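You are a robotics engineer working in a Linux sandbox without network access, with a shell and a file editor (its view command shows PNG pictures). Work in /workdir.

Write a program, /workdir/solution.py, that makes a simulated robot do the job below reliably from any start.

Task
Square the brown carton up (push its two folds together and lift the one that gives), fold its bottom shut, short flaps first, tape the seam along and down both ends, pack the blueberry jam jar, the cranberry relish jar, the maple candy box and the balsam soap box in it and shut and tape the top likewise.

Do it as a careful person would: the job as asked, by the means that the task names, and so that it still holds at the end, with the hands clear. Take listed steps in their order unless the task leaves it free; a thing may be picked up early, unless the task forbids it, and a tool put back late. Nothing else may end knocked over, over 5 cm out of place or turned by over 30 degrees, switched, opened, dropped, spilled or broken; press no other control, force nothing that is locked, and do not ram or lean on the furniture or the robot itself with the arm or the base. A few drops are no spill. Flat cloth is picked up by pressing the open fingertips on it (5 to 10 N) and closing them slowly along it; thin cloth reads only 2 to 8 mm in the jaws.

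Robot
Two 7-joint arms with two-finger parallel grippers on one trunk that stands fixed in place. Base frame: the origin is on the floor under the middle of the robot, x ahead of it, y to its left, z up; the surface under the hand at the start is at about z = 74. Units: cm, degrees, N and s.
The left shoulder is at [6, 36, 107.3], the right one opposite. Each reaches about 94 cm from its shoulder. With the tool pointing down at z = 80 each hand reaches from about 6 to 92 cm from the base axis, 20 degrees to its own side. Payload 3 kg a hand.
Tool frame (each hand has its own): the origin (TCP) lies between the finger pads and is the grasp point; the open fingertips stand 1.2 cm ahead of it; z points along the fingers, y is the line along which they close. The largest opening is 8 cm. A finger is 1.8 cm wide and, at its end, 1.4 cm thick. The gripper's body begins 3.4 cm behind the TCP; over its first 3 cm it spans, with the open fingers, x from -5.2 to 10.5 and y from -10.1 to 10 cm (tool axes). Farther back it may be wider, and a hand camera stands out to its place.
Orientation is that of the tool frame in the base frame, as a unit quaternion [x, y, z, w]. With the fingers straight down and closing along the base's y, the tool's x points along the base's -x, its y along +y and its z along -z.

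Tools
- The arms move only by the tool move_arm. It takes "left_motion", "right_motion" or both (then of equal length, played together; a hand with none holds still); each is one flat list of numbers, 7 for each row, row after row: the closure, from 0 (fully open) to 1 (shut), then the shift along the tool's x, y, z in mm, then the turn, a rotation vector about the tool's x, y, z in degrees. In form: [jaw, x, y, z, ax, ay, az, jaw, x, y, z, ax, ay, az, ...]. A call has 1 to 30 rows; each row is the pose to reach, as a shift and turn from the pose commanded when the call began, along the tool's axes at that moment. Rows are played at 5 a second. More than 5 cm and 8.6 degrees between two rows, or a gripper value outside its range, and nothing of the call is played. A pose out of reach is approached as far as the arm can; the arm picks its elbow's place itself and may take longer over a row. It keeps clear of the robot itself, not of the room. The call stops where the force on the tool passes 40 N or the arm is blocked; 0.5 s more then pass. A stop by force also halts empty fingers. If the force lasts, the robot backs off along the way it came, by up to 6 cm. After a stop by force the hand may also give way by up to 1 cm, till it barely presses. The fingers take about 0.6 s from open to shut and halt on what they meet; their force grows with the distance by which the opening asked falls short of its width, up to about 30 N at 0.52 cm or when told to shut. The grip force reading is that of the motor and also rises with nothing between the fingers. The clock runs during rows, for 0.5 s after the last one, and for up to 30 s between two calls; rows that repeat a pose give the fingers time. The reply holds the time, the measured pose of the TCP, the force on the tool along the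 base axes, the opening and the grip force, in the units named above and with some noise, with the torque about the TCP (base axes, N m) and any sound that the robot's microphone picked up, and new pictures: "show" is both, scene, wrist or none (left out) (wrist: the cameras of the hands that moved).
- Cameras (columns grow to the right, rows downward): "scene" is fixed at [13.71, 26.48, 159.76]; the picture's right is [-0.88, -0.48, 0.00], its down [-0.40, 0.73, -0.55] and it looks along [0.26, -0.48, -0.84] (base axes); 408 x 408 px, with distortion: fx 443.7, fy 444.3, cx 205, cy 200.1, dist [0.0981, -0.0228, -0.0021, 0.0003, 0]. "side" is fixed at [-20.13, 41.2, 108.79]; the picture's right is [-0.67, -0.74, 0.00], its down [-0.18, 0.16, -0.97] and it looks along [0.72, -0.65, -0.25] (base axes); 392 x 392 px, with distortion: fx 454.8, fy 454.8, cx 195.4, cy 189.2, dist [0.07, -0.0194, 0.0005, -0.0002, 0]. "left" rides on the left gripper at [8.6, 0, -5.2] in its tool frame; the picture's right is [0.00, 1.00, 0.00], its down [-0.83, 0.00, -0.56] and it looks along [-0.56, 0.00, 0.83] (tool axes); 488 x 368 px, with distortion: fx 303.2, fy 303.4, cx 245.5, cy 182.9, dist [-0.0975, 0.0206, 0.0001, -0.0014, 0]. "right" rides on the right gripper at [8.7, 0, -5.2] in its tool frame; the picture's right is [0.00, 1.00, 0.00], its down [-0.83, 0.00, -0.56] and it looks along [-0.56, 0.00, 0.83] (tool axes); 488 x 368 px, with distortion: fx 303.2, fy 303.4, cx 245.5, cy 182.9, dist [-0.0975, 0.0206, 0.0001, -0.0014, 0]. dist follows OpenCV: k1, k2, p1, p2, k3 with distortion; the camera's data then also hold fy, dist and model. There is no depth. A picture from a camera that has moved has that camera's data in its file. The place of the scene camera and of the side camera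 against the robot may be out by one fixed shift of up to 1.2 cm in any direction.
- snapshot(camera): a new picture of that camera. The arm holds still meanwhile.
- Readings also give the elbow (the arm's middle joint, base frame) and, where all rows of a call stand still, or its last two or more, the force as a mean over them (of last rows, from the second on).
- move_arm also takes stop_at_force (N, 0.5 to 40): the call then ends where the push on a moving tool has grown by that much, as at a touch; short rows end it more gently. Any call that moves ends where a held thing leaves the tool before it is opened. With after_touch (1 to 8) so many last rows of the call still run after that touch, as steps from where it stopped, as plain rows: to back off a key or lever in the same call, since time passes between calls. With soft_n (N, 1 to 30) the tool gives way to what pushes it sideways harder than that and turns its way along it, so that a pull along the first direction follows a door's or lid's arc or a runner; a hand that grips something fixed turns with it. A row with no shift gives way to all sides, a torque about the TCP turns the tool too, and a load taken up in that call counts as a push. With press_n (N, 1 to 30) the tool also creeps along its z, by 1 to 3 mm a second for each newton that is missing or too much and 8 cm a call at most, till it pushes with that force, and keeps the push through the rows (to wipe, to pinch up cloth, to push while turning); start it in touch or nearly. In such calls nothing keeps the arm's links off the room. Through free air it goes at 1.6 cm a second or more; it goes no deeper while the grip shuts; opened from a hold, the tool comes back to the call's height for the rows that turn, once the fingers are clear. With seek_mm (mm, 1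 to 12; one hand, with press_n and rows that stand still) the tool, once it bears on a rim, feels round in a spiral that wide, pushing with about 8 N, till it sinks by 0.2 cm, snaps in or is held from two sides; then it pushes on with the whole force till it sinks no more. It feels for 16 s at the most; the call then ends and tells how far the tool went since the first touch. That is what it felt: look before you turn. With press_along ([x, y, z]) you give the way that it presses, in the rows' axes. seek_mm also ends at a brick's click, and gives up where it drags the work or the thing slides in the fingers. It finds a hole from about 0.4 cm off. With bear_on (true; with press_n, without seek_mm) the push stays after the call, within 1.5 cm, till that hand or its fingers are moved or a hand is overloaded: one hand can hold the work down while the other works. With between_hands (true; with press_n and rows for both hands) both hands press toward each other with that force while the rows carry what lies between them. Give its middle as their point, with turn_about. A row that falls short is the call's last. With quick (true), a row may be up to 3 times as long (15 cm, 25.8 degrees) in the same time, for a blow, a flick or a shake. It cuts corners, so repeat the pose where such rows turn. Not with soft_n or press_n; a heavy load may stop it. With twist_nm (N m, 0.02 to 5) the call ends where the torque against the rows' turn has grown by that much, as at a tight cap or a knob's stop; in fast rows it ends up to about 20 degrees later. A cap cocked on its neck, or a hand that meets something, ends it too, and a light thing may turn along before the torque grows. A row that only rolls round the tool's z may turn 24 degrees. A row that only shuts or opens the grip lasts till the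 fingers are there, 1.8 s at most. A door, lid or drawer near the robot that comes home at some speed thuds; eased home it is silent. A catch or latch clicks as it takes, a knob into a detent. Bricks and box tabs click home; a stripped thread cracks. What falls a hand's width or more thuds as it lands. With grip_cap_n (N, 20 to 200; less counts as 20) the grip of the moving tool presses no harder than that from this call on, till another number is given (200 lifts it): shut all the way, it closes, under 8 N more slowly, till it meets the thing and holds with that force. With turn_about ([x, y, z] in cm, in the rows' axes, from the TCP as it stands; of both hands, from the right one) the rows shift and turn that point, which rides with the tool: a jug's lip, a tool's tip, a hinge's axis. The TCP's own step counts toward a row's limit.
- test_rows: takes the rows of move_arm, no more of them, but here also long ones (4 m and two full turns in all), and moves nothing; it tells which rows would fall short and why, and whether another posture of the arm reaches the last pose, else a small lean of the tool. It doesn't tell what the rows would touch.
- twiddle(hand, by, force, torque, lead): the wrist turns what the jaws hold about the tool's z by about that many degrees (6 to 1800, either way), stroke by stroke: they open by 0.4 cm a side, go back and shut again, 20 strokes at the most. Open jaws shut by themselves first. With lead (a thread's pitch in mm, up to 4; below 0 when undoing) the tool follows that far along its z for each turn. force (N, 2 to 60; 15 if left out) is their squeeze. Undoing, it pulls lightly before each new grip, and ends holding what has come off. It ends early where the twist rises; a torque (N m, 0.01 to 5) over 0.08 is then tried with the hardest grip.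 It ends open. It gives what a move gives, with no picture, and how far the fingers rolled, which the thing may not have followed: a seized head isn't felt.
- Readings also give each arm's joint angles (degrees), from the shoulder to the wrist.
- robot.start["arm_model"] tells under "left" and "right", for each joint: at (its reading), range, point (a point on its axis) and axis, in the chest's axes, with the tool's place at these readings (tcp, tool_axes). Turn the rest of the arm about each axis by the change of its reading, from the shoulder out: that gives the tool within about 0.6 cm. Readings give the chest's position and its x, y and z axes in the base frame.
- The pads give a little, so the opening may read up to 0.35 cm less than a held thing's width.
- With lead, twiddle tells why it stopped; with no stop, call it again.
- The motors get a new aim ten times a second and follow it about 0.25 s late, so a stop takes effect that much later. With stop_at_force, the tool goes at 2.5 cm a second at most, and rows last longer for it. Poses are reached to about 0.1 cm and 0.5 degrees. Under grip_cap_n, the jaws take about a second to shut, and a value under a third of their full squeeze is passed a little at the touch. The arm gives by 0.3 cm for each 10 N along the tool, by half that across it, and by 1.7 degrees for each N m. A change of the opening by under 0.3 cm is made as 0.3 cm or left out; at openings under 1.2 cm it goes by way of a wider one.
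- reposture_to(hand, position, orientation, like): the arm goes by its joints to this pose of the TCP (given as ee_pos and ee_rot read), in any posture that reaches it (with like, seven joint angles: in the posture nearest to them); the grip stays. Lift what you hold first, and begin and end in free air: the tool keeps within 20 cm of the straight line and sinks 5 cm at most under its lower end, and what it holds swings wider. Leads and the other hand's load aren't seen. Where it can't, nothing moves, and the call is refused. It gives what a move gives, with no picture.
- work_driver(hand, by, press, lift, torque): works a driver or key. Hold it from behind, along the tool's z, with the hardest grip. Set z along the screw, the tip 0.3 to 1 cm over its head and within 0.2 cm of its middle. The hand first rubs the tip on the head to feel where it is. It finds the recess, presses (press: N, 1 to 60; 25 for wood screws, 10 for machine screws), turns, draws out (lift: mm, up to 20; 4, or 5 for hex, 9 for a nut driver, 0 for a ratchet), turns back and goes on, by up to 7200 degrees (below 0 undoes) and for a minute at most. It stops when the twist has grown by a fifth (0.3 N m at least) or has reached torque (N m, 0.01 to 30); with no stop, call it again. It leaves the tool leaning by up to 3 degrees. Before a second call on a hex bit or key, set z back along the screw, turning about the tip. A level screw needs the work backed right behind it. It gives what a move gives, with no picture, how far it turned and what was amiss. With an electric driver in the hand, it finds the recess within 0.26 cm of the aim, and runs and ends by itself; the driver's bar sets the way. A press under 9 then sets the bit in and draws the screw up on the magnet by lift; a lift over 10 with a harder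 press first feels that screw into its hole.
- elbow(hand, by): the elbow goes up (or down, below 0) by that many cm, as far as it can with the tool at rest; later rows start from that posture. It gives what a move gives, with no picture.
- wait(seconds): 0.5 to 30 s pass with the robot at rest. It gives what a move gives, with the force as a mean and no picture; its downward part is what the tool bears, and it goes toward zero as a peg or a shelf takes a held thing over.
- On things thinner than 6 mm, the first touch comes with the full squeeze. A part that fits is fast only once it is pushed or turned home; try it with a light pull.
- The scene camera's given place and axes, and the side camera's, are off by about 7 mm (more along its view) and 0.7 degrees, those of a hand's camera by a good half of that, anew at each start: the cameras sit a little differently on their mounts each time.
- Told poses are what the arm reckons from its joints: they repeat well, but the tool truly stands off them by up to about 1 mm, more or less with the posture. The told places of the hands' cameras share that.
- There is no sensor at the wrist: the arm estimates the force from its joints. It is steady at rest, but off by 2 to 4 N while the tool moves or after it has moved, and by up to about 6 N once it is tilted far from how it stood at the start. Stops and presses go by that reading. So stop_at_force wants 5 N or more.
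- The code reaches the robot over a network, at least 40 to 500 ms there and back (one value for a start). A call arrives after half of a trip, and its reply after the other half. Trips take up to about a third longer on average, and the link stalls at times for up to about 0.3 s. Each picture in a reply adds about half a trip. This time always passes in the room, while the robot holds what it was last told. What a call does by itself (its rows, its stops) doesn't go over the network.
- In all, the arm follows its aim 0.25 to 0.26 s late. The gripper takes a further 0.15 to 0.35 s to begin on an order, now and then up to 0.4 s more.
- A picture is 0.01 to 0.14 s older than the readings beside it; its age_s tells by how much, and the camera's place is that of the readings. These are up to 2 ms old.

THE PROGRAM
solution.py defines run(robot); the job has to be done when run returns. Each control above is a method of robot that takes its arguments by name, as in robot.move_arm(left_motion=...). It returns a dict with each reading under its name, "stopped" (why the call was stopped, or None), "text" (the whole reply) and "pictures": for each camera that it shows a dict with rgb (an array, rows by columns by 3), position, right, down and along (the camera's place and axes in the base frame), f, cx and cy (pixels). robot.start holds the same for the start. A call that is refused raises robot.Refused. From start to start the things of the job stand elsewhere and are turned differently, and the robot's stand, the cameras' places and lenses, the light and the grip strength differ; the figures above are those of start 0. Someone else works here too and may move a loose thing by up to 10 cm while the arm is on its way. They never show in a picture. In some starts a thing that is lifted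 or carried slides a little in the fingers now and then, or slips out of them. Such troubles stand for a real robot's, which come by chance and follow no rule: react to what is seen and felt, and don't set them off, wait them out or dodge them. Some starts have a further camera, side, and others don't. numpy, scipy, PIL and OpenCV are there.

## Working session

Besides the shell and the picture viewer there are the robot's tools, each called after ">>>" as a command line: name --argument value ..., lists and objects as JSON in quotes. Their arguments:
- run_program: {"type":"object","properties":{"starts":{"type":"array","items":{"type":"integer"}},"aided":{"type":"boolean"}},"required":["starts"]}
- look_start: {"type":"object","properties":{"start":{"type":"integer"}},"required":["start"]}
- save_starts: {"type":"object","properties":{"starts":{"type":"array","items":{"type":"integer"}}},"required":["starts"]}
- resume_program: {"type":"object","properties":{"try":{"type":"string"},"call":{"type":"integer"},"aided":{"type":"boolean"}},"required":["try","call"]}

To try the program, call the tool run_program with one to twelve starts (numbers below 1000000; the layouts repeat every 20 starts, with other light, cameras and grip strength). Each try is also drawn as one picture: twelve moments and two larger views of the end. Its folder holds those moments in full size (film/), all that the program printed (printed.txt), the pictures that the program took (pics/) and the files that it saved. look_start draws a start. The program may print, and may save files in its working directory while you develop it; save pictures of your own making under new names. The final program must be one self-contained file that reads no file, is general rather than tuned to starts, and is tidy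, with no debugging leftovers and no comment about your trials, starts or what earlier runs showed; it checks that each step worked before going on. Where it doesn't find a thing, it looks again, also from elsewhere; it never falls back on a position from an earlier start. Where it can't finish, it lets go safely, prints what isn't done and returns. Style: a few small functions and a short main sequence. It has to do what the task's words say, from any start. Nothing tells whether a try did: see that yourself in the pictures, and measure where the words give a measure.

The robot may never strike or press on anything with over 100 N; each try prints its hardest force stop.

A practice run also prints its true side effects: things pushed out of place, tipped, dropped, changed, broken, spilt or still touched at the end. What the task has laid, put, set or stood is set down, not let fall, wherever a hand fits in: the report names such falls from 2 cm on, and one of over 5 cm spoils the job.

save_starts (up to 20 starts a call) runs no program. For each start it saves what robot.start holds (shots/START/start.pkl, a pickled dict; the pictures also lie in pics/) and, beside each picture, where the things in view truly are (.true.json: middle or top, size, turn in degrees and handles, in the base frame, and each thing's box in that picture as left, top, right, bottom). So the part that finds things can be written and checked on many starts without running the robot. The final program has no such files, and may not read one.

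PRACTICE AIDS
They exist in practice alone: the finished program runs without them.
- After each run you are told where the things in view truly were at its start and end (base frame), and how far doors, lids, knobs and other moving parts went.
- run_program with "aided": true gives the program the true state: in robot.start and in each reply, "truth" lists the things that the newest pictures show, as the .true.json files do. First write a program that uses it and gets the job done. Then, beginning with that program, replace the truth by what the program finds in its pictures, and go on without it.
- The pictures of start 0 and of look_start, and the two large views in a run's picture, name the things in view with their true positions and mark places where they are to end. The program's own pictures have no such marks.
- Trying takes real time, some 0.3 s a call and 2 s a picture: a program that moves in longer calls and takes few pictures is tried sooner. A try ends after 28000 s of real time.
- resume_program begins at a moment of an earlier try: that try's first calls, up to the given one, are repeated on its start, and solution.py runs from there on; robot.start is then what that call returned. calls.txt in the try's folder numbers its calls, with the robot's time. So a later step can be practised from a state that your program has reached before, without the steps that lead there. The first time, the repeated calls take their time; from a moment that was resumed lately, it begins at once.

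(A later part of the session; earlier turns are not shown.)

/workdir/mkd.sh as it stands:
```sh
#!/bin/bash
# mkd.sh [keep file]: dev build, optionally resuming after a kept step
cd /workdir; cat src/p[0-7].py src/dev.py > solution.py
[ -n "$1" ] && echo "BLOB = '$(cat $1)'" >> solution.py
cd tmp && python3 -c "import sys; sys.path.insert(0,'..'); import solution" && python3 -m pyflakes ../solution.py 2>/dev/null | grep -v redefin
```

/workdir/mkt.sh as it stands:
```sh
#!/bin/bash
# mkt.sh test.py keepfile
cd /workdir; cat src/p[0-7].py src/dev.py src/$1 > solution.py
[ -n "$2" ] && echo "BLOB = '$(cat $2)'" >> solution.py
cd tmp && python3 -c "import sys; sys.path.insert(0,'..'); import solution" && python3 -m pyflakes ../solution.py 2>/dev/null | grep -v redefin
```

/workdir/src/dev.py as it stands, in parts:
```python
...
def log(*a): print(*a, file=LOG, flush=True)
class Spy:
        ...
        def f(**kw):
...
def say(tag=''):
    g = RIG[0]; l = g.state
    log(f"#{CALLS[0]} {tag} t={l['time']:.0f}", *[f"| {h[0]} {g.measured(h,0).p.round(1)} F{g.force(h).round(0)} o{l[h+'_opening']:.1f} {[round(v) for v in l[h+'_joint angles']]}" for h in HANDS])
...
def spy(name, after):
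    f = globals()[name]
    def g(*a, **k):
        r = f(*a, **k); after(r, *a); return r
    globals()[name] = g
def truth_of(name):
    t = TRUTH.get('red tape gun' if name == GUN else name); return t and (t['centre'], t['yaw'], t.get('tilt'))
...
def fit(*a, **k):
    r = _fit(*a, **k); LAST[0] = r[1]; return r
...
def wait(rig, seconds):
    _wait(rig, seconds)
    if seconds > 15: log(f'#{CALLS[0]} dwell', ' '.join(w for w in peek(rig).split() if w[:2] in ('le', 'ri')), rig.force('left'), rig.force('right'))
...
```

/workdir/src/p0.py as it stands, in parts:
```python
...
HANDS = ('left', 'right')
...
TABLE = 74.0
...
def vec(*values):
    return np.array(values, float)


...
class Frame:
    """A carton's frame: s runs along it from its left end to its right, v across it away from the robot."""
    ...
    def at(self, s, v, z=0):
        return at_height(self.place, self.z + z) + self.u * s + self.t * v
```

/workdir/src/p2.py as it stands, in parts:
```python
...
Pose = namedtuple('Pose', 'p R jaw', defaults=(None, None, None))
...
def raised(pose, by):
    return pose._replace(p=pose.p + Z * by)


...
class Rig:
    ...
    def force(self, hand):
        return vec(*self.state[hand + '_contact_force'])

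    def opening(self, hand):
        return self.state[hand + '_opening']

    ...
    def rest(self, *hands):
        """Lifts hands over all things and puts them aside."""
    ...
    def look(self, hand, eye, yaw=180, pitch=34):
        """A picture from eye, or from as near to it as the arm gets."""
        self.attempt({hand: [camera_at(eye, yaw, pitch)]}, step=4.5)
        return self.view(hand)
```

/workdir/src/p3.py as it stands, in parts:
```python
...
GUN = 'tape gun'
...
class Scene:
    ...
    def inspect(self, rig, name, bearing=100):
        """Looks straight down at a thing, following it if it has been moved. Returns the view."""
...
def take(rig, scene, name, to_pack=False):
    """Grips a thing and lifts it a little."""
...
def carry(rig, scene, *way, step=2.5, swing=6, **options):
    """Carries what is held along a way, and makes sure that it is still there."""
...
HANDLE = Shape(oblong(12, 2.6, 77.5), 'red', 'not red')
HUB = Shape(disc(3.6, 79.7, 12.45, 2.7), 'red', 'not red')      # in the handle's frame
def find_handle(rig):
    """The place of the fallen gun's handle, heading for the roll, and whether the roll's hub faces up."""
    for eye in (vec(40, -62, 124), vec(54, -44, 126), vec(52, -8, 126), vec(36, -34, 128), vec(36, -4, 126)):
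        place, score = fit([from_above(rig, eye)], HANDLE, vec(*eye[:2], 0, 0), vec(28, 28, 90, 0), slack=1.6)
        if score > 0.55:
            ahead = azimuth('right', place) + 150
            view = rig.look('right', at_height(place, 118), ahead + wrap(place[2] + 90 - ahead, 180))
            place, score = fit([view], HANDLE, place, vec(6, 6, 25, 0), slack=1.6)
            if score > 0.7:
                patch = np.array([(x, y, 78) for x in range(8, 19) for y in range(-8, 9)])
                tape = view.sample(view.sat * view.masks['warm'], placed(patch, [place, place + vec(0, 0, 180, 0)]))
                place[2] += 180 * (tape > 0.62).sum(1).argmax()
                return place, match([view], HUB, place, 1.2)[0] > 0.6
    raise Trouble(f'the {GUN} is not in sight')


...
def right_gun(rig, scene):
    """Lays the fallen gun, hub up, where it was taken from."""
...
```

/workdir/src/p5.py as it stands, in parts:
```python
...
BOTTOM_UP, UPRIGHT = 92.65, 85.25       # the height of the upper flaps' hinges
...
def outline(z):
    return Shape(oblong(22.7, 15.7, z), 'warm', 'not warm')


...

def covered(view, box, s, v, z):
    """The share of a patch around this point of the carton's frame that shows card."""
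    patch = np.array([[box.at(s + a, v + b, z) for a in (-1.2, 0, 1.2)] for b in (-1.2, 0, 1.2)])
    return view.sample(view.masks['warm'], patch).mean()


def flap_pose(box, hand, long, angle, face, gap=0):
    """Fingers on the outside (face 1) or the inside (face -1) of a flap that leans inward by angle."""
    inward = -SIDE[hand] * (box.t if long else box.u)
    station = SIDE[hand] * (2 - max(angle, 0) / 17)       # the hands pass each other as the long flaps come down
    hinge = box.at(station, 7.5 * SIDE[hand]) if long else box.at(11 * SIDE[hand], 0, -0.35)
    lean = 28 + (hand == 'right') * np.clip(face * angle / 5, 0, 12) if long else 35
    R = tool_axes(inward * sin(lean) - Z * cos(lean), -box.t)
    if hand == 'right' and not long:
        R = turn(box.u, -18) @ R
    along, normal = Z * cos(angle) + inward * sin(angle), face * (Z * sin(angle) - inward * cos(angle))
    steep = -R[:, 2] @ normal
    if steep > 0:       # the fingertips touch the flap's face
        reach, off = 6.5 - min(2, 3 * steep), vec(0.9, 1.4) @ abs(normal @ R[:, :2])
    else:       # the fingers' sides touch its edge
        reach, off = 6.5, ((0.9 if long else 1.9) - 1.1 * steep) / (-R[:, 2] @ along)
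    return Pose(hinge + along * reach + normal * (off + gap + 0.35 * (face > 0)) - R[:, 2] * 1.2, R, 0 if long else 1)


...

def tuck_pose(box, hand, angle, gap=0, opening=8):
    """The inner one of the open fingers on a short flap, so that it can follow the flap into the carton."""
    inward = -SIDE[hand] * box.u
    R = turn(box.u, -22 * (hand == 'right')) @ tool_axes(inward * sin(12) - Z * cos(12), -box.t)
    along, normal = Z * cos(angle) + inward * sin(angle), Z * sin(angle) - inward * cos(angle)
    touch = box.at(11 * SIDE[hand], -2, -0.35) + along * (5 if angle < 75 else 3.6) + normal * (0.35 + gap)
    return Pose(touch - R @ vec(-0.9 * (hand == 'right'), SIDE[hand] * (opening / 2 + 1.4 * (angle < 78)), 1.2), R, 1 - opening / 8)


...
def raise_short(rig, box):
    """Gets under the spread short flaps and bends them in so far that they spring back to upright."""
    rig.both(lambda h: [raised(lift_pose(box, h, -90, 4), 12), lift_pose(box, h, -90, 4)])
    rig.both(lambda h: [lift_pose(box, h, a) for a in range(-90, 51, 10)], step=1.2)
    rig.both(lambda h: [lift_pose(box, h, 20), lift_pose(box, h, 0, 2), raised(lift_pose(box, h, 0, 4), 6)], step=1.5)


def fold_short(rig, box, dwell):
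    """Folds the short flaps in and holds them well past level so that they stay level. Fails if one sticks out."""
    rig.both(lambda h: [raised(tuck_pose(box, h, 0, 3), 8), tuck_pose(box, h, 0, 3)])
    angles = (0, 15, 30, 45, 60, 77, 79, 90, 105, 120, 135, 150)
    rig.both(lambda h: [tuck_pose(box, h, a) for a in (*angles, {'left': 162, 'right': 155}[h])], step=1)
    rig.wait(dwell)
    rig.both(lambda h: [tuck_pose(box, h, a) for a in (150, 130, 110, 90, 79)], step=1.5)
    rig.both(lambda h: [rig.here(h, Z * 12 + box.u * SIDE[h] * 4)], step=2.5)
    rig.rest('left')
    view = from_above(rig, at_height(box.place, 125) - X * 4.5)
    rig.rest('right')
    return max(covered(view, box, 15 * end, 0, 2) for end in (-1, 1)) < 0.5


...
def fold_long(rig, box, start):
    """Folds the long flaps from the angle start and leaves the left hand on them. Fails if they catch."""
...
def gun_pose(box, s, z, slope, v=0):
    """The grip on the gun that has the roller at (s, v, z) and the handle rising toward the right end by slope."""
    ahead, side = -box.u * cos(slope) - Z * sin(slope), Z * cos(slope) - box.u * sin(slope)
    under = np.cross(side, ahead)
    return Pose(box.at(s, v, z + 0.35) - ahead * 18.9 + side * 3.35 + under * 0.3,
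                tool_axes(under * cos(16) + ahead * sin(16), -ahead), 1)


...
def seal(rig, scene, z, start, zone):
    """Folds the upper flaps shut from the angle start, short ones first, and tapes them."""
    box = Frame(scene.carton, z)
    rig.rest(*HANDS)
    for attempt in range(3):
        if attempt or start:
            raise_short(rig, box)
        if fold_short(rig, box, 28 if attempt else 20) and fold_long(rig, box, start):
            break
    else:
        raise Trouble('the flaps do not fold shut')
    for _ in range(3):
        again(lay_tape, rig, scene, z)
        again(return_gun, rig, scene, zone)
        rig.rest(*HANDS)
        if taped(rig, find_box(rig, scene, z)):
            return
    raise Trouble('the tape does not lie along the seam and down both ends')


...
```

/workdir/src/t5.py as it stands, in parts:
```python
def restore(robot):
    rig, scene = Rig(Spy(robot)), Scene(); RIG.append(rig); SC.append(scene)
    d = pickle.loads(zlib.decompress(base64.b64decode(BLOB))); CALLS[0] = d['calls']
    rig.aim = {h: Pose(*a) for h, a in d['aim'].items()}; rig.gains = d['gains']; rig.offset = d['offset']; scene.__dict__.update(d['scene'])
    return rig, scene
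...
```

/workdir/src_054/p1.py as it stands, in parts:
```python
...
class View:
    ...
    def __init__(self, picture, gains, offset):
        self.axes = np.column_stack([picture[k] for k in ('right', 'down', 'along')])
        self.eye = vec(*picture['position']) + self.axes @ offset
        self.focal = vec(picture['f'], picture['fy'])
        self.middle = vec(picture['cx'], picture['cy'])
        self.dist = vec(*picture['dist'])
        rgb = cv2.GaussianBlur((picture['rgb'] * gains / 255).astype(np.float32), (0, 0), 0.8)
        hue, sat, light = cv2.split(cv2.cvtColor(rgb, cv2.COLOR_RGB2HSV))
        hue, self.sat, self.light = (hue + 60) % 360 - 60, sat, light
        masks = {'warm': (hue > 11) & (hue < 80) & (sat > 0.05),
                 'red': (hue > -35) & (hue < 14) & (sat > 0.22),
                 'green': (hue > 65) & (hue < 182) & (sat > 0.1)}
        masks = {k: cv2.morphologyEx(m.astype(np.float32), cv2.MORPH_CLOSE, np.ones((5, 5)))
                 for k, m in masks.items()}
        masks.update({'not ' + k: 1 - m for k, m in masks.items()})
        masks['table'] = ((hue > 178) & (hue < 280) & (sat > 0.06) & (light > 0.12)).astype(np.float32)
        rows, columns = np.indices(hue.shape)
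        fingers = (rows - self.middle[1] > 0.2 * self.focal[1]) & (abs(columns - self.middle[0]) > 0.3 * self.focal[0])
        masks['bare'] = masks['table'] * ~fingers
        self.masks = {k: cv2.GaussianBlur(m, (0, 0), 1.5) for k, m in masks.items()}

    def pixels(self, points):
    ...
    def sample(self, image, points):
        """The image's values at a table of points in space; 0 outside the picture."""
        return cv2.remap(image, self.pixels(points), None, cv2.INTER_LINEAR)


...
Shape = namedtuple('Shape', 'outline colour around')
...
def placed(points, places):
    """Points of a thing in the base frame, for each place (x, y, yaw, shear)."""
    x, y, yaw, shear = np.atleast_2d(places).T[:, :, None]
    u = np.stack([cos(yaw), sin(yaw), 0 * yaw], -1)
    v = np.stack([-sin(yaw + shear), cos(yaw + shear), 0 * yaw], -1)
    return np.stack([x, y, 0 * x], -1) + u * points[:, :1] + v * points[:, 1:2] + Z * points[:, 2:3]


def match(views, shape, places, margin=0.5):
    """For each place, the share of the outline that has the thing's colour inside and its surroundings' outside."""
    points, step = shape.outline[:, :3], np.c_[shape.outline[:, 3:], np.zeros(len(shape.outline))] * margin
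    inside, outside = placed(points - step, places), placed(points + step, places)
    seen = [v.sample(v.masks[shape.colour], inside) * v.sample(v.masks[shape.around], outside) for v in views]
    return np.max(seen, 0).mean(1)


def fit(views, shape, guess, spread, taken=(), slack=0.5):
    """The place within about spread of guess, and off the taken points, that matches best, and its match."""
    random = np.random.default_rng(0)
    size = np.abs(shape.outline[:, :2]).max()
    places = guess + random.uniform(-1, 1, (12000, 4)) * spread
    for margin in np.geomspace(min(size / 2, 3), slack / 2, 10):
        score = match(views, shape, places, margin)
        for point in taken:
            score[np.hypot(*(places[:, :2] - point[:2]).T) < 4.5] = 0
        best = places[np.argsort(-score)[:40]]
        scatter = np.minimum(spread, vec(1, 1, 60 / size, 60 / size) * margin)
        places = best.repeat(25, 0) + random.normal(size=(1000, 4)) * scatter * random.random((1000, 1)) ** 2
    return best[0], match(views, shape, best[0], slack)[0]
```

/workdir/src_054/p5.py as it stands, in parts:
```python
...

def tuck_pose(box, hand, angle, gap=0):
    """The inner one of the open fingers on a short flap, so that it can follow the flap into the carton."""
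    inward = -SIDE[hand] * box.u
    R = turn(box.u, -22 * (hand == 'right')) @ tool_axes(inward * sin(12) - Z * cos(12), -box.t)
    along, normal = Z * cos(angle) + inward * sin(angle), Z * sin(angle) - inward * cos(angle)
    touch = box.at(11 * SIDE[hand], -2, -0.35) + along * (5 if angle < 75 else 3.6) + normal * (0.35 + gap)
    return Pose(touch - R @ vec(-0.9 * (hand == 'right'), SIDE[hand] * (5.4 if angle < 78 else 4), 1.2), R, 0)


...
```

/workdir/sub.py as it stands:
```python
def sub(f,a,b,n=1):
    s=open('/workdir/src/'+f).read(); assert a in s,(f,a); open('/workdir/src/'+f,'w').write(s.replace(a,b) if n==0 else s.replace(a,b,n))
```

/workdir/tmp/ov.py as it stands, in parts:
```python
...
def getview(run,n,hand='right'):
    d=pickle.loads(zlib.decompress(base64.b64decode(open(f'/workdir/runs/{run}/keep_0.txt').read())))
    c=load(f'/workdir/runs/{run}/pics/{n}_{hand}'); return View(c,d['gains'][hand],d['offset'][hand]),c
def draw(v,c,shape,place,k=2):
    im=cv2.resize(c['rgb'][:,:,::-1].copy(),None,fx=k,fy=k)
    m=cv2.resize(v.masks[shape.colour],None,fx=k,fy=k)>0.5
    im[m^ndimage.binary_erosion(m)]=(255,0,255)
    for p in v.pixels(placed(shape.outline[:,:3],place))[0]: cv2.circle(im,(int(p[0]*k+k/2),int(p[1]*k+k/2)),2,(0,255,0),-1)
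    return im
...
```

```bash
cd /workdir; cat runs/057_start105/log.txt | cut -c1-330; ls runs/057_start105/pics
```

```text
[  42.06  -24.08 -113.17    0.  ]
#265 raised babo=90 bato=-85 bawa=88 frbo=90 frto=-83 lebo=90 leto=9 ribo=90 rito=10 tilt 90 ([41.9, -24.5, 74.8], -112.0)
2.9 140.0 2.86 2.86 4.5 2.5 o=90 leto=133 ribo=90 rito=138 tilt 90 ([41.9, -24.5, 74.8], -112.0) [-2.6  4.2  5.2] [-1.1 -1.9  1.9]
  !272 move_arm in ['<module>', 'run'] stopped in row 3 (left hand): the held thing left the tool
Traceback (most recent call last):
  File "solution.py", line 1345, in run
    rig.both(lambda h: [tuck_pose(box, h, a, 0, W)] * (4 if W < 2.8 else 4), step=0.6 if W > 2.8 else 1)
    ~~~~~~~~^^^^^^^^^^^^^^^^^^^^^^^^^^^^^^^^^^^^^^^^^^^^^^^^^^^^^^^^^^^^^^^^^^^^^^^^^^^^^^^^^^^^^^^^^^^^
  File "solution.py", line 286, in both
    self.move({h: way(h) for h in HANDS}, **options)
    ~~~~~~~~~^^^^^^^^^^^^^^^^^^^^^^^^^^^^^^^^^^^^^^^
  File "solution.py", line 279, in move
    raise Trouble(problem)
<run_path>.Trouble: stopped in row 3 (left hand): the held thing left the tool; the commanded pose is now the measured one

#272 END t=608 | l [ 44.4 -13.8  83.4] F[-1.  0.  1.] o2.4 [64, 32, -12, 112, 32, 34, 4] | r [ 35.7 -32.8  83.2] F[ 1. -0. -1.] o2.4 [14, -2, -15, 163, 31, 39, -2]
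305_right.json
305_right.png
311_scene.json
311_scene.png
316_scene.json
316_scene.png
```

```bash
cd /workdir; python3 - <<'E'
from sub import sub
sub('p5.py','''def tuck_pose(box, hand, angle, gap=0, opening=8):''','''def tuck_pose(box, hand, angle, gap=0):''')
sub('p5.py','''SIDE[hand] * (opening / 2 + 1.4 * (angle < 78)), 1.2), R, 1 - opening / 8)''','''SIDE[hand] * (5.4 if angle < 78 else 4), 1.2), R, 0)''')
sub('p5.py','''def fold_short(rig, box, dwell):''','''def fold_short(rig, box, extra):''')
sub('p5.py','''{'left': 162, 'right': 155}[h])], step=1)
    rig.wait(dwell)''','''{'left': 167, 'right': 160}[h] + extra)], step=1)
    rig.wait(25)''')
sub('p5.py','''    box = Frame(scene.carton, z)
    rig.rest(*HANDS)
    for attempt in range(3):
        if attempt or start:
            raise_short(rig, box)
        if fold_short(rig, box, 28 if attempt else 20) and fold_long(rig, box, start):
            break
    else:''','''    spread = start < 0
    for extra in (0, 4, 8, 8):
        box = Frame(scene.carton, z)
        rig.rest(*HANDS)
        if spread:
            raise_short(rig, box)
        spread = not fold_short(rig, box, extra)
        if not spread and fold_long(rig, box, start):
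            break
        find_end(rig, scene, box)
    else:''')
sub('p5.py','''def covered(view''','''def find_end(rig, scene, box):
    """Finds the carton by its right end wall, which looks the same however the long flaps stand."""
    foot = [(11.35, v, TABLE, 1, 0) for v in np.linspace(-6.5, 6.5, 12)]
    corners = [(11.35, 7.85 * side, z, 0, side) for side in (-1, 1) for z in np.linspace(TABLE + 1, box.z - 2, 9)]
    view = rig.look('right', box.at(27, 0, 24), box.place[2] + 250)
    place, score = fit([view], Shape(np.array(foot + corners), 'warm', 'table'), scene.carton, vec(6, 6, 15, 0))
    if score > 0.6:
        scene.carton = place


def covered(view''')
sub('p5.py','''def flap_pose(box, hand, long, angle, face, gap=0):''','''def flap_pose(box, hand, long, angle, face, gap=0):''')
E
cat tmp/ov.py; cat runs/054_start109/log.txt | cut -c1-200 | tail -32; ls runs/054_start109/pics | tr '\n' ' '
```

```text
import sys; sys.path.insert(0,'/workdir')
import os; os.chdir('/workdir/tmp')
from solution import *
from tools_c import load
def getview(run,n,hand='right'):
    d=pickle.loads(zlib.decompress(base64.b64decode(open(f'/workdir/runs/{run}/keep_0.txt').read())))
    c=load(f'/workdir/runs/{run}/pics/{n}_{hand}'); return View(c,d['gains'][hand],d['offset'][hand]),c
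def draw(v,c,shape,place,k=2):
    im=cv2.resize(c['rgb'][:,:,::-1].copy(),None,fx=k,fy=k)
    m=cv2.resize(v.masks[shape.colour],None,fx=k,fy=k)>0.5
    im[m^ndimage.binary_erosion(m)]=(255,0,255)
    for p in v.pixels(placed(shape.outline[:,:3],place))[0]: cv2.circle(im,(int(p[0]*k+k/2),int(p[1]*k+k/2)),2,(0,255,0),-1)
    return im
if __name__=='__main__':
    out=[]
    for run,n,g in (('050_start71',327,vec(43.9,-20.5,-107,0)),('050_start64',310,vec(43,-23.3,-105,0))):
        v,c=getview(run,n); p,s=fit([v],SPREAD,g,vec(12,12,30,0)); print(p,s); out.append(draw(v,c,SPREAD,p))
    cv2.imwrite('/workdir/tmp/a.png',np.hstack(out))
#277 packed balsam soap box ([46.0, -17.7, 76.2], -26.0, 0)
#281 locate [  42.57  -24.07 -112.67    0.  ] 0.68 babo=90 bato=-84 bawa=88 frbo=90 frto=-82 lebo=90 leto=-85 ribo=90 rito=-86 tilt 90 ([42.4, -24.4, 74.8], -112.0)
#281 KEEP 7 t=631
#288 raised babo=90 bato=-84 bawa=88 frbo=90 frto=-82 lebo=90 leto=10 ribo=90 rito=10 tilt 90 ([42.5, -24.0, 74.8], -112.0)
#300 short True babo=90 bato=-84 bawa=88 frbo=90 frto=-82 lebo=90 leto=84 ribo=90 rito=90 tilt 90 ([42.5, -24.0, 74.8], -112.0)
  !303 move_arm in ['fold_long', 'sweep'] stopped in row 30 (right hand): the force on the tool changed by as much as was asked
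#307 long False [ 0.2  1.2 -0.3]
#312 raised babo=90 bato=-22 bawa=88 frbo=90 frto=9 lebo=90 leto=84 ribo=90 rito=89 tilt 90 ([44.7, -24.5, 74.8], -112.0)
#324 short True babo=90 bato=-22 bawa=88 frbo=90 frto=9 lebo=90 leto=84 ribo=90 rito=97 tilt 90 ([44.7, -24.5, 74.8], -112.0)
      lim 331 left j7=115 hold_down
#332 hold [-5.7  0.6 18.8]
#333 long True [-3.8 -0.4 18.9]
#335 locate [  44.63  -24.45 -110.86    0.  ] 0.64 babo=90 bato=90 bawa=88 frbo=90 frto=82 lebo=90 leto=93 ribo=90 rito=97 tilt 90 ([44.8, -24.5, 74.8], -111.0)
#342 took tape gun [ 54.08 -48.11  14.48] ([54.3, -48.2, 78.9], 14.0, 0) o 2.2
    ~343 t=815.5 tape gun rel [-4.4   1.78  1.04] z 103 tilt 0 o 2.2 g 43.2 F [ 1.2  0.5 -1.8] T [ 0.16  0.29 -0.1 ]
      lim 350 left j7=119 lay_tape
      lim 351 left j7=119 hold_down
      lim 352 left j7=119 hold_down
#352 hold [-0.3 -0.7 21. ]
    ~355 t=859.7 tape gun rel [-4.56  1.23  1.06] z 92 tilt 90 o 2.39 g 42.7 F [-5.  -9.  -3.5] T [ 0.23 -0.08  1.18]
    ~356 t=863.1 tape gun rel [-4.39  1.83  1.09] z 95 tilt 89 o 2.2 g 43.6 F [-1.4 -0.3 -5.8] T [-0.32 -0.21  0.04]
  !357 move_arm in ['roll', 'carry'] heard: snap
#368 locate [  44.73  -24.48 -111.14    0.  ] 0.92 babo=90 bato=90 bawa=88 frbo=90 frto=90 lebo=90 leto=93 ribo=90 rito=97 tilt 90 ([44.8, -24.5, 74.8], -111.0)
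    contrast [0.34 0.34 0.36 0.39 0.4  0.4  0.4  0.39 0.37 0.37 0.38]
      lim 371 right j7=116 look
    contrast [0.34 0.34 0.32 0.33]
    contrast [0.38 0.38 0.37 0.36]
#374 KEEP 8 t=898
#379 locate [  49.16  -13.44 -109.21    0.  ] 0.93 babo=90 bato=90 bawa=88 frbo=90 frto=90 lebo=90 leto=93 ribo=90 rito=97 tilt 90 ([49.2, -13.5, 74.8], -109.0)
#386 took tape gun [ 54.16 -47.07  14.43] ([54.3, -47.0, 79.0], 15.0, 0) o 2.2
    ~387 t=929.8 tape gun rel [-4.67  1.74  0.97] z 103 tilt 0 o 2.2 g 42.8 F [-0.5  1.  -3.8] T [ 0.18  0.19 -0.12]
#394 KEEP 9 t=945
000_left.json 000_left.png 000_right.json 000_right.png 000_scene.json 000_scene.png 000_side.json 000_side.png 006_left.json 006_left.png 007_right.json 007_right.png 009_left.json 009_left.png 010_right.json 010_right.png 013_right.json 013_right.png 015_right.json 015_right.png 018_left.json 018_left.png 020_left.json 020_left.png 025_right.json 025_right.png 028_right.json 028_right.png 042_right.json 042_right.png 056_right.json 056_right.png 069_right.json 069_right.png 082_right.json 082_right.png 101_right.json 101_right.png 116_right.json 116_right.png 128_right.json 128_right.png 140_right.json 140_right.png 143_scene.json 143_scene.png 153_right.json 153_right.png 155_right.json 155_right.png 157_right.json 157_right.png 191_right.json 191_right.png 193_right.json 193_right.png 195_right.json 195_right.png 198_right.json 198_right.png 200_right.json 200_right.png 220_right.json 220_right.png 236_right.json 236_right.png 240_left.json 240_left.png 242_left.json 242_left.png 253_scene.json 253_scene.png 257_right.json 257_right.png 261_left.json 261_left.png 263_left.json 263_left.png 275_scene.json 275_scene.png 279_right.json 279_right.png 283_left.json 283_left.png 285_left.json 285_left.png 298_scene.json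 298_scene.png 302_right.json 302_right.png 306_left.json 306_left.png 308_left.json 308_left.png 320_scene.json 320_scene.png 324_right.json 324_right.png 332_scene.json 332_scene.png 342_right.json 342_right.png 345_scene.json 345_scene.png 357_scene.json 357_scene.png 367_right.json 367_right.png 370_scene.json 370_scene.png 380_right.json 380_right.png 382_right.json 382_right.png 384_right.json 384_right.png 415_right.json 415_right.png 417_right.json 417_right.png 419_right.json 419_right.png 421_right.json 421_right.png 427_right.json 427_right.png 429_right.json 429_right.png 431_right.json 431_right.png 
```

```bash
cd /workdir; ./mkd.sh; cat > tmp/e1.py <<'E'
from ov import *
out=[]
for run,n,z,g in (('054_start109',421,UPRIGHT,vec(44.8,-24.5,-111,0)),('054_start109',200,BOTTOM_UP,vec(42.5,-25.2,-112,0))):
    v,c=getview(run,n)
    foot = [(11.35, v_, TABLE, 1, 0) for v_ in np.linspace(-6.5, 6.5, 12)]
    corners = [(11.35, 7.85 * side, z_, 0, side) for side in (-1, 1) for z_ in np.linspace(TABLE + 1, z - 2, 9)]
    sh=Shape(np.array(foot + corners), 'warm', 'table')
    p,s=fit([v],sh,g+vec(2,-1,4,0),vec(6,6,15,0)); print(p,s,g); out.append(draw(v,c,sh,p,1))
cv2.imwrite('/workdir/tmp/a.png',np.hstack(out))
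E
cd tmp; python3 e1.py
```

```text
[  45.05  -24.56 -112.91    0.  ] 0.8955924 [  44.8  -24.5 -111.     0. ]
[  40.3   -29.42 -109.08    0.  ] 0.3060568 [  42.5  -25.2 -112.     0. ]
```

View /workdir/tmp/a.png

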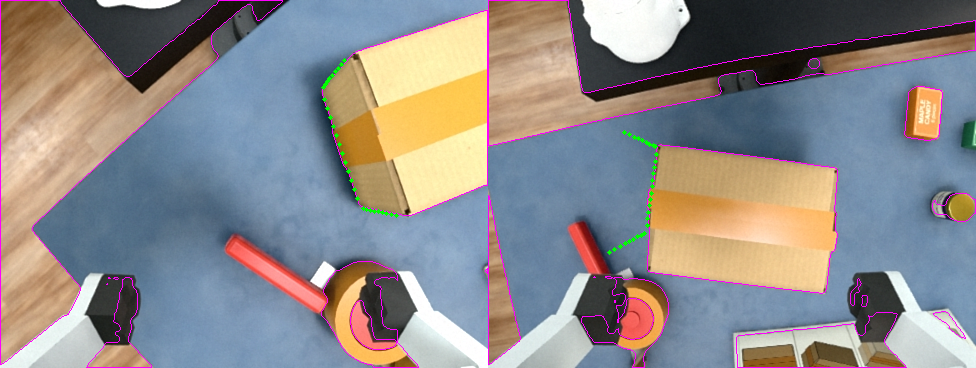

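```bash
cd /workdir; ls runs/055_start102/pics | grep right.png | tr '\n' ' '; grep -n "KEEP\|\[.*\], .*, .*)" runs/055_start102/log.txt | tail -8 | cut -c1-200; tail -12 runs/054_start105/log.txt | cut -c1-220; tail -9 runs/054_start107/log.txt | cut -c1-220; cp runs/054_start102/keep_0.txt runs/055_start102/
cat > tmp/e2.py <<'E'
from ov import *
import glob
out=[]
L=[('055_start102',int(f.split('/')[-1][:3])) for f in sorted(glob.glob('/workdir/runs/055_start102/pics/*right.png'))[-4:]]
L+=[('054_start105',n) for n in (349,351,353,355)]+[('054_start107',n) for n in (197,199,201,203)]
for run,n in L:
    try: v,c=getview(run,n)
    except Exception as e: print(run,n,e); continue
    p,s=fit([v],HANDLE,vec(*v.eye[:2],0,0),vec(28,28,90,0),slack=1.6)
    patch = np.array([(x, y, 78) for x in range(8, 19) for y in range(-8, 9)])
    tape = v.sample(v.sat * v.masks['warm'], placed(patch, [p, p + vec(0, 0, 180, 0)]))
    k=(tape > 0.62).sum(1); p[2]+=180*k.argmax()
    print(run,n,v.eye.round(),p,round(s,2),k,match([v],HUB,p,1.2).round(2))
    im=draw(v,c,HANDLE,p,1)
    for q in v.pixels(placed(HUB.outline[:,:3],p))[0]: cv2.circle(im,(int(q[0]),int(q[1])),2,(255,255,0),-1)
    out.append(cv2.resize(im,None,fx=.66,fy=.66))
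while len(out)%4: out.append(out[0]*0)
cv2.imwrite('/workdir/tmp/a.png',np.vstack([np.hstack(out[i:i+4]) for i in range(0,len(out),4)]))
E
cd tmp; python3 e2.py
```

```text
155_right.png 168_right.png 181_right.png 183_right.png 185_right.png 247_right.png 277_right.png 279_right.png 311_right.png 78:   257 wag2 [ 54.88 -58.17 108.  ] d=15.93 ([59.6, -55.6, 93.0], 9.0, 72) o 2.18 Tz 0.04 F [ 0.1 -0.5 -5.8] [] [-24, -8, -3, 130, 11, 47, -44]
79:   259 down70 [ 48.83 -59.27 104.22] d=16.02 ([53.4, -56.6, 89.1], 9.0, 73) o 2.18 Tz 0.10 F [ 0.4 -0.5 -5. ] [] [-25, -13, -6, 142, 13, 41, -50]
80:   261 down55 [ 44.73 -60.02 100.66] d=15.89 ([53.2, -57.3, 87.5], 5.0, 56) o 2.21 Tz -0.02 F [-2.2  0.5  1.5] [] [-26, -15, -7, 148, 11, 38, -52]
81:   263 down30 [ 39.55 -60.97  91.25] d=15.99 ([52.9, -57.4, 83.2], 7.0, 28) o 2.21 Tz -0.13 F [-0.5  0.1 -0.4] [] [-28, -7, -9, 156, 8, 27, -55]
82:   265 down10 [ 37.44 -61.35  81.62] d=15.90 ([52.5, -57.3, 78.5], 8.0, 7) o 2.21 Tz -0.03 F [-0.9 -0.8 -2.2] [] [-28, 10, -9, 156, 13, 14, -59]
83:   267 down0 [ 37.18 -61.4   76.5 ] d=15.84 ([52.4, -57.1, 77.3], 9.0, 6) o 2.21 Tz 0.06 F [-0.4  0.7  7.9] [] [-31, 19, -5, 153, 13, 8, -59]
84:   270 free [ 37.18 -61.4   91.5 ] d=21.39 ([52.2, -57.1, 76.9], 10.0, 0) o 5.59 Tz 0.12 F [-0.4  0.4 -0.6] [] [-26, -9, -13, 156, -3, 33, -47]
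85:([52.2, -57.1, 76.9], 10.0, 0)
#279 short True babo=90 bato=-84 bawa=88 frbo=90 frto=-83 lebo=90 leto=84 ribo=90 rito=91 tilt 90 ([42.2, -24.2, 74.8], -112.0)
      lim 281 left j7=115 fold_long
#287 hold [-5.4 -0.2 19. ]
#288 long True [-2.6 -1.6 18.6]
#290 locate [  42.31  -24.17 -112.41    0.  ] 0.6 babo=90 bato=90 bawa=89 frbo=90 frto=90 lebo=90 leto=91 ribo=90 rito=91 tilt 90 ([42.5, -24.2, 74.8], -112.0)
#297 took tape gun [ 42.22 -55.15   7.45] ([42.4, -55.4, 78.9], 8.0, 0) o 2.19
    ~298 t=678.0 tape gun rel [-4.5   1.74  0.87] z 103 tilt 0 o 2.19 g 44.9 F [ 0.1 -1.3 -3.2] T [-0.33  0.06  0.22]
  !299 move_arm in ['roll', 'carry'] heard: thud / stopped in row 7 (right hand): the held thing left the tool
    ~299 t=680.3 tape gun rel [-4.19 -0.39  0.35] z 105 tilt 0 o 0.0 g 32.0 F [ 1.2  0.3 -0.9] T [-0.25 -0.04  0.23]
#305 locate [  42.32  -24.16 -112.41    0.  ] 0.59 babo=90 bato=88 bawa=89 frbo=90 frto=89 lebo=90 leto=90 ribo=90 rito=91 tilt 90 ([42.5, -24.2, 74.8], -112.0)
STOP the tape gun is not in sight ['run:1242', 'seal_top:1113', 'seal:994', 'again:554', 'lay_tape:944', 'g:1211', 'take:514', 'inspect:422', 'search:411']
#315 END t=702 | l [ 39.1 -29.3  87.1] F[-1. -1.  6.] o8.0 [35, 44, 30, 99, -123, 23, 114] | r [ 60.4 -66.3 108.9] F[ 1. -0. -1.] o8.0 [-19, 30, -25, 76, 35, 102, 41]
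    ~152 t=342.8 tape gun rel [-4.46  1.52  1.1 ] z 105 tilt 90 o 2.29 g 23.9 F [ 0.1 -0.5 -3.6] T [ 0.1  -0.19  0.34]
    ~153 t=345.9 tape gun rel [-4.72  1.07  1.07] z 99 tilt 91 o 2.47 g 24.4 F [-0.8 -3.1 -2.8] T [0.54 0.01 0.83]
  !154 move_arm in ['roll', 'carry'] heard: snap
    ~155 t=351.2 tape gun rel [-4.63  1.6   1.18] z 115 tilt 90 o 2.26 g 24.0 F [ 0.2  0.  -6.2] T [-0.12  0.12  0.47]
  !157 move_arm in ['lay_down', 'carry'] heard: thud / stopped in row 15 (right hand): the held thing left the tool
    ~157 t=357.7 tape gun rel [ 7.32 -5.43 23.27] z 103 tilt 166 o 0.0 g 17.7 F [-0.2 -0.9  0.7] T [ 0.08 -0.09  0.1 ]
    ~158 t=359.3 tape gun rel [10.07 -6.62 24.27] z 103 tilt 176 o 0.0 g 17.7 F [ 0.1 -1.5  0.8] T [ 0.01 -0.11  0.1 ]
STOP the tape gun is not in sight ['run:1242', 'seal_bottom:1005', 'seal:996', 'again:554', 'return_gun:975', 'g:1211', 'take:514', 'inspect:422', 'search:411']
#171 END t=378 | l [ 40.4 -13.9 106.3] F[-0.  1.  1.] o8.0 [34, 0, 21, 129, -80, 22, 98] | r [ 60.3 -66.3 109. ] F[-2. -1. -2.] o8.0 [-16, 30, -30, 76, 37, 103, 40]
055_start102 247 [ 50. -57. 105.] [ 51.1  -55.97  47.29   0.  ] 0.68 [0 0] [0.]
055_start102 277 [ 51. -57. 108.] [ 56.04 -58.57 189.82   0.  ] 0.99 [ 0 12] [0.]
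055_start102 279 [ 51. -57. 118.] [ 56.16 -58.47 189.47   0.  ] 0.98 [ 0 10] [0.]
055_start102 311 [ 51. -57. 108.] [ 52.64 -55.99  46.94   0.  ] 0.65 [0 0] [0.]
054_start105 349 [ 42. -55. 105.] [ 32.78 -63.29  21.19   0.  ] 0.48 [3 0] [0.]
054_start105 351 [ 46. -56. 118.] [ 25.37 -64.22  -2.88   0.  ] 0.92 [18  0] [0.]
054_start105 353 [ 62. -40. 118.] [ 35.68 -68.62 -52.55   0.  ] 0.01 [0 0] [0.]
054_start105 355 [ 38. -36. 118.] [ 19.44 -64.52  21.18   0.  ] 0.46 [10  0] [0.]
054_start107 197 [ 52. -53. 105.] [ 35.52 -61.48 -33.07   0.  ] 0.19 [0 0] [0.]
054_start107 199 [ 46. -56. 118.] [ 36.34 -66.05  36.21   0.  ] 0.63 [9 0] [0.]
054_start107 201 [ 62. -40. 118.] [ 40.49 -60.17  73.73   0.  ] 0.44 [ 0 11] [0.]
054_start107 203 [ 38. -36. 118.] [ 19.66 -35.43 268.57   0.  ] 0.7 [0 4] [0.05]
```

View /workdir/tmp/a.png

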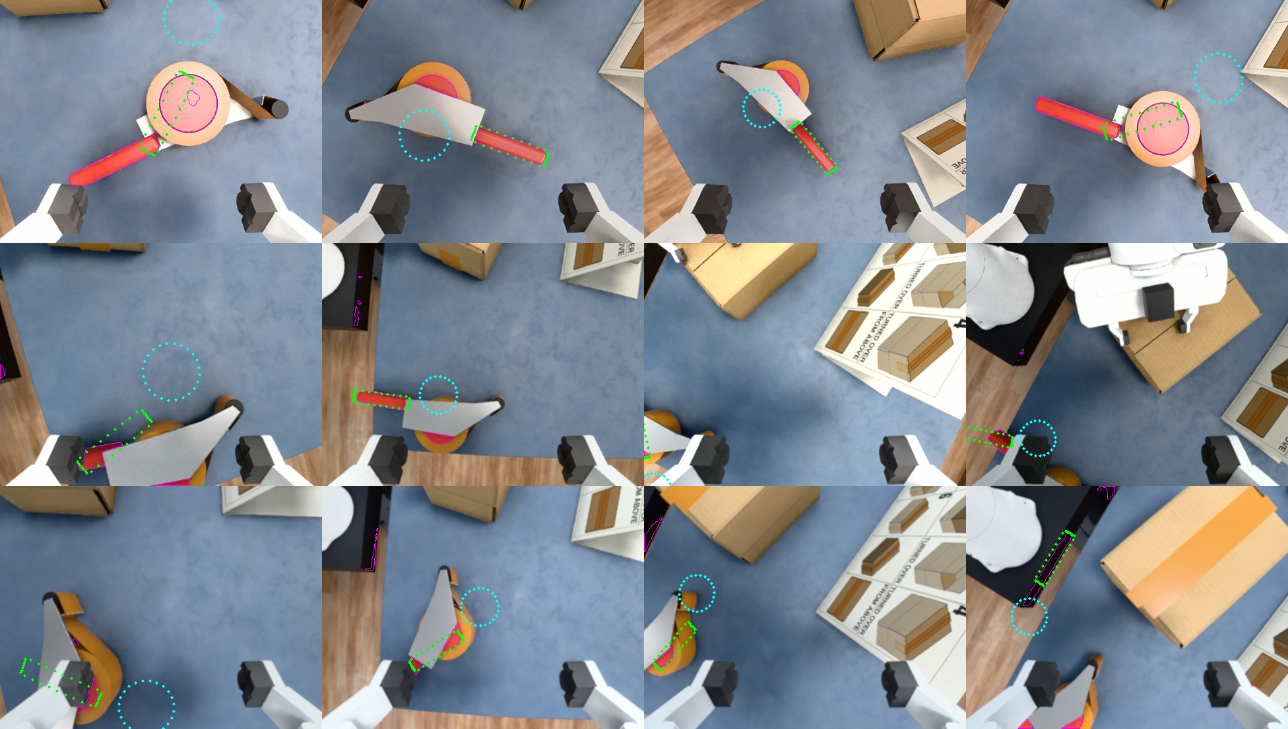

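```bash
cd /workdir; python3 - <<'E'
from sub import sub
sub('p1.py',"def fit(views, shape, guess, spread, taken=(), slack=0.5):","def fit(views, shape, guess, spread, taken=(), slack=0.5, coarse=3):")
sub('p1.py',"np.geomspace(min(size / 2, 3), slack / 2, 10)","np.geomspace(min(size / 2, coarse), slack / 2, 10)")
sub('p1.py',"'red': (hue > -35) & (hue < 14) & (sat > 0.22),","'red': (hue > -35) & (hue < 14) & (sat > 0.22) & (light > 0.15),")
sub('p3.py',"vec(28, 28, 90, 0), slack=1.6)","vec(28, 28, 90, 0), slack=1.4, coarse=1.3)")
sub('p3.py',"vec(6, 6, 25, 0), slack=1.6)","vec(6, 6, 25, 0), slack=1.4, coarse=1.3)")
sub('p3.py',"vec(40, -62, 124), vec(54, -44, 126),","vec(40, -62, 124), vec(32, -72, 120), vec(54, -44, 126),")
E
./mkd.sh; cd tmp; sed -i 's/slack=1.6)/slack=1.4,coarse=1.3)/' e2.py; python3 e2.py
```

```text
055_start102 247 [ 50. -57. 105.] [ 42.91 -60.57  11.93   0.  ] 0.85 [2 0] [1.]
055_start102 277 [ 51. -57. 108.] [ 56.08 -58.59 189.58   0.  ] 0.99 [ 0 11] [0.]
055_start102 279 [ 51. -57. 118.] [ 56.16 -58.45 189.71   0.  ] 0.98 [ 0 10] [0.]
055_start102 311 [ 51. -57. 108.] [ 44.3  -60.3    9.41   0.  ] 0.86 [0 0] [1.]
054_start105 349 [ 42. -55. 105.] [ 32.59 -62.94  27.19   0.  ] 0.45 [3 0] [0.]
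054_start105 351 [ 46. -56. 118.] [ 24.84 -64.13  -6.35   0.  ] 0.83 [19  0] [0.]
054_start105 353 [ 62. -40. 118.] [ 35.68 -68.53 -53.16   0.  ] 0.03 [0 0] [0.]
054_start105 355 [ 38. -36. 118.] [ 19.44 -62.92 -14.95   0.  ] 0.45 [9 0] [0.]
054_start107 197 [ 52. -53. 105.] [ 40.29 -60.99  66.07   0.  ] 0.18 [7 0] [0.]
054_start107 199 [ 46. -56. 118.] [ 36.26 -66.06  36.77   0.  ] 0.68 [10  0] [0.]
054_start107 201 [ 62. -40. 118.] [ 37.75 -66.66  60.53   0.  ] 0.44 [50  0] [0.]
054_start107 203 [ 38. -36. 118.] [ 43.73 -67.4  129.53   0.  ] 0.29 [ 0 10] [0.]
```

```bash
cd /workdir; python3 - <<'E'
from sub import sub
sub('p3.py',"""                tape = view.sample(view.sat * view.masks['warm'], placed(patch, [place, place + vec(0, 0, 180, 0)]))
                place[2] += 180 * (tape > 0.62).sum(1).argmax()""","""                roll = view.masks['red'] + view.masks['warm'] * (view.sat > 0.62)
                place[2] += 180 * view.sample(roll, placed(patch, [place, place + vec(0, 0, 180, 0)])).sum(1).argmax()""")
E
./mkd.sh runs/054_start105/keep_7.txt; echo ok
```

```text
ok
```

>>> resume_program --try "054_start105" --call 260 --aided true

```text
start 105: the program ran to its end; ended at 763 s after 71 calls; force stops 0; side effects: none; picture: runs/058_start105/film.png
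truly, at the start (base frame, cm): brown carton middle [44.5, -11.2, 74.2], turned -97.0 degrees; blueberry jam jar middle [49.2, 14.5, 76.8], turned 161.0 degrees; brown carton inside top [39.5, -10.6, 81.8], turned -97.0 degrees; cranberry relish jar middle [54.5, 26.2, 76.8], turned -32.0 degrees; maple candy box middle [31.3, 10.1, 75.5], turned 90.0 degrees; balsam soap box middle [37.1, 24.2, 75.5], turned 124.0 degrees; brown carton back top flap middle [52.0, -27.2, 75.1], turned to 0.0 degrees (shut 90.0, open 0.0); carton leaflet middle [74.6, -16.4, 87.3], turned -97.0 degrees; brown carton front top flap middle [53.8, -12.3, 74.2], turned to 0.0 degrees (shut 90.0, open 0.0); brown carton back wall middle [42.7, -26.1, 75.1], turned to 178.0 degrees (shut 90.0, open 0.0); brown carton right top flap middle [51.2, -30.6, 74.4], turned to -0.0 degrees (shut 90.0, open 0.0); brown carton left top flap middle [53.8, -8.8, 74.8], turned to 0.0 degrees (shut 90.0, open 0.0); brown carton right wall middle [42.3, -29.6, 74.4], turned to 2.0 degrees (shut 90.0, open 0.0); brown carton left wall middle [44.9, -7.7, 74.8], turned to 2.0 degrees (shut 90.0, open 0.0); brown carton back bottom flap middle [33.4, -25.0, 75.1], turned to 0.0 degrees (shut 90.0, open 0.0); brown carton front bottom flap middle [35.1, -10.1, 74.2], turned to 0.0 degrees (shut 90.0, open 0.0)
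truly, at the end (base frame, cm): brown carton middle [49.2, -27.6, 79.7], turned -113.0 degrees; red tape gun middle [41.7, -50.1, 76.9], turned 8.0 degrees; brown carton right top flap middle [39.5, -31.2, 84.8], turned to 91.2 degrees (shut 90.0, open 0.0); brown carton right wall middle [37.9, -34.6, 79.7], turned to 92.2 degrees (shut 90.0, open 0.0); brown carton front top flap middle [45.6, -26.1, 85.3], turned to 90.3 degrees (shut 90.0, open 0.0); brown carton back top flap middle [38.7, -22.6, 85.3], turned to 90.4 degrees (shut 90.0, open 0.0)
truly, parts that move: brown carton back top flap turns from 90 (shut) to 0 (open) degrees: 0 at the start, -84.8 to 90.5 on the way, 90.4 at the end; brown carton front top flap turns from 90 (shut) to 0 (open) degrees: 0 at the start, -83 to 90.4 on the way, 90.3 at the end; brown carton back wall turns from 90 (shut) to 0 (open) degrees: 178 at the start, 87.7 to 178 on the way, 87.8 at the end; brown carton right top flap turns from 90 (shut) to 0 (open) degrees: -0 at the start, -85.1 to 153.6 on the way, 91.2 at the end; brown carton left top flap turns from 90 (shut) to 0 (open) degrees: 0 at the start, -83.5 to 156.7 on the way, 94.3 at the end; brown carton right wall turns from 90 (shut) to 0 (open) degrees: 2 at the start, 2 to 92.3 on the way, 92.2 at the end; brown carton left wall turns from 90 (shut) to 0 (open) degrees: 2 at the start, 2 to 92.3 on the way, 92.2 at the end; brown carton back bottom flap turns from 90 (shut) to 0 (open) degrees: 0 at the start, 0 to 90.2 on the way, 90 at the end
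DONE
```

```bash
cd /workdir; cat runs/058_start105/log.txt | cut -c1-260
```

```text
#265 raised babo=90 bato=-85 bawa=88 frbo=90 frto=-83 lebo=90 leto=9 ribo=90 rito=10 tilt 90 ([42.0, -24.5, 74.8], -112.0)
#269 dwell lebo=90 leto=157 ribo=90 rito=154 [-2.2 -3.9  0.7] [1.4 2.1 1.2]
#278 short True babo=90 bato=-85 bawa=88 frbo=90 frto=-83 lebo=90 leto=94 ribo=90 rito=90 tilt 90 ([42.0, -24.5, 74.8], -112.0)
      lim 280 left j7=115 fold_long
#286 hold [-4.6 -1.1 18.8]
#287 long True [-1.2 -2.  16.7]
#289 locate [  41.9   -24.47 -113.      0.  ] 0.58 babo=90 bato=90 bawa=88 frbo=90 frto=90 lebo=90 leto=94 ribo=90 rito=91 tilt 90 ([42.1, -24.6, 74.8], -113.0)
#297 took tape gun [ 42.22 -55.18   7.41] ([42.3, -55.2, 78.8], 7.0, 0) o 2.19
    ~298 t=681.3 tape gun rel [-4.33  1.64  0.94] z 87 tilt 0 o 2.19 g 44.7 F [ 0.5 -0.2 -5.1] T [0.06 0.28 0.37]
    ~303 t=698.9 tape gun rel [-4.41  1.96  0.84] z 103 tilt 89 o 2.24 g 44.4 F [  5.    6.9 -11.1] T [-0.53  0.49 -1.71]
      lim 305 left j7=118 lay_tape
      lim 306 left j7=119 hold_down
      lim 307 left j7=119 hold_down
#307 hold [-1.5 -2.2 22.9]
    ~309 t=720.7 tape gun rel [-4.51  1.53  0.93] z 98 tilt 89 o 2.24 g 45.6 F [ 2.2 -1.8 -9.2] T [-0.22  0.47 -0.01]
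  !311 move_arm in ['roll', 'carry'] heard: snap
#323 locate [  41.98  -24.42 -113.18    0.  ] 0.93 babo=90 bato=90 bawa=88 frbo=90 frto=90 lebo=90 leto=94 ribo=90 rito=91 tilt 90 ([42.1, -24.6, 74.8], -113.0)
    contrast [0.37 0.4  0.41 0.42 0.44 0.44 0.43 0.41 0.4  0.4  0.39]
    contrast [0.39 0.38 0.37 0.36]
    contrast [0.39 0.38 0.38 0.37]
#329 KEEP 8 t=760
#331 KEEP 9 t=763
```

```bash
cd /workdir; head -7 src/t5.py > src/tr.py; cat src/tr.py > src/t6.py; cat >> src/t6.py <<'E'
spy('find_handle', lambda r, rig: log(f'#{CALLS[0]} handle', r, round(float(LAST[0]), 2), truth_of(GUN)))
spy('lay_from_hanging', lambda r, rig, *a: log(f'#{CALLS[0]} laid', rig.opening('right'), rig.force('right')))
def run(robot):
    rig, scene = restore(robot)
    try:
        scene.gun_home = scene.places[GUN] = vec(46, -55, 8, 0)
        for drop in (None, (vec(50, -45, 0), -7, 11), (vec(45, -50, 0), 50, 8), (vec(52, -48, 0), 80, 4)):
            if drop:
                take(rig, scene, GUN); carry(rig, scene, raised(scene.grasp, 12))
                box = Frame(vec(*drop[0][:2], -112), 74)
                carry(rig, scene, gun_pose(box, 0, 14, 60), gun_pose(box, 0, drop[2], drop[1]))
                rig.attempt({'right': [Pose(jaw=0)] * 8}); rig.aim['right'] = rig.aim['right']._replace(jaw=0); scene.held = None; rig.wait(1); rig.rest('right')
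            log('DROP', drop); right_gun(rig, scene); scene.inspect(rig, GUN); log(f'#{CALLS[0]} righted', scene.places[GUN], truth_of(GUN))
    except Trouble:
        log(traceback.format_exc()[-700:]); say('END')
E
./mkt.sh t6.py runs/055_start102/keep_31.txt; echo ok
```

```text
okTraceback (most recent call last):
  File "<string>", line 1, in <module>
    import sys; sys.path.insert(0,'..'); import solution
                                         ^^^^^^^^^^^^^^^
  File "/workdir/tmp/../solution.py", line 1350
    spy('find_handle', lambda r, rig: log(f'#{CALLS[0]} handle', r, round(float(LAST[0]), 2), truth_of(GUN)))
    ^^^
IndentationError: expected an indented block after function definition on line 1349
```

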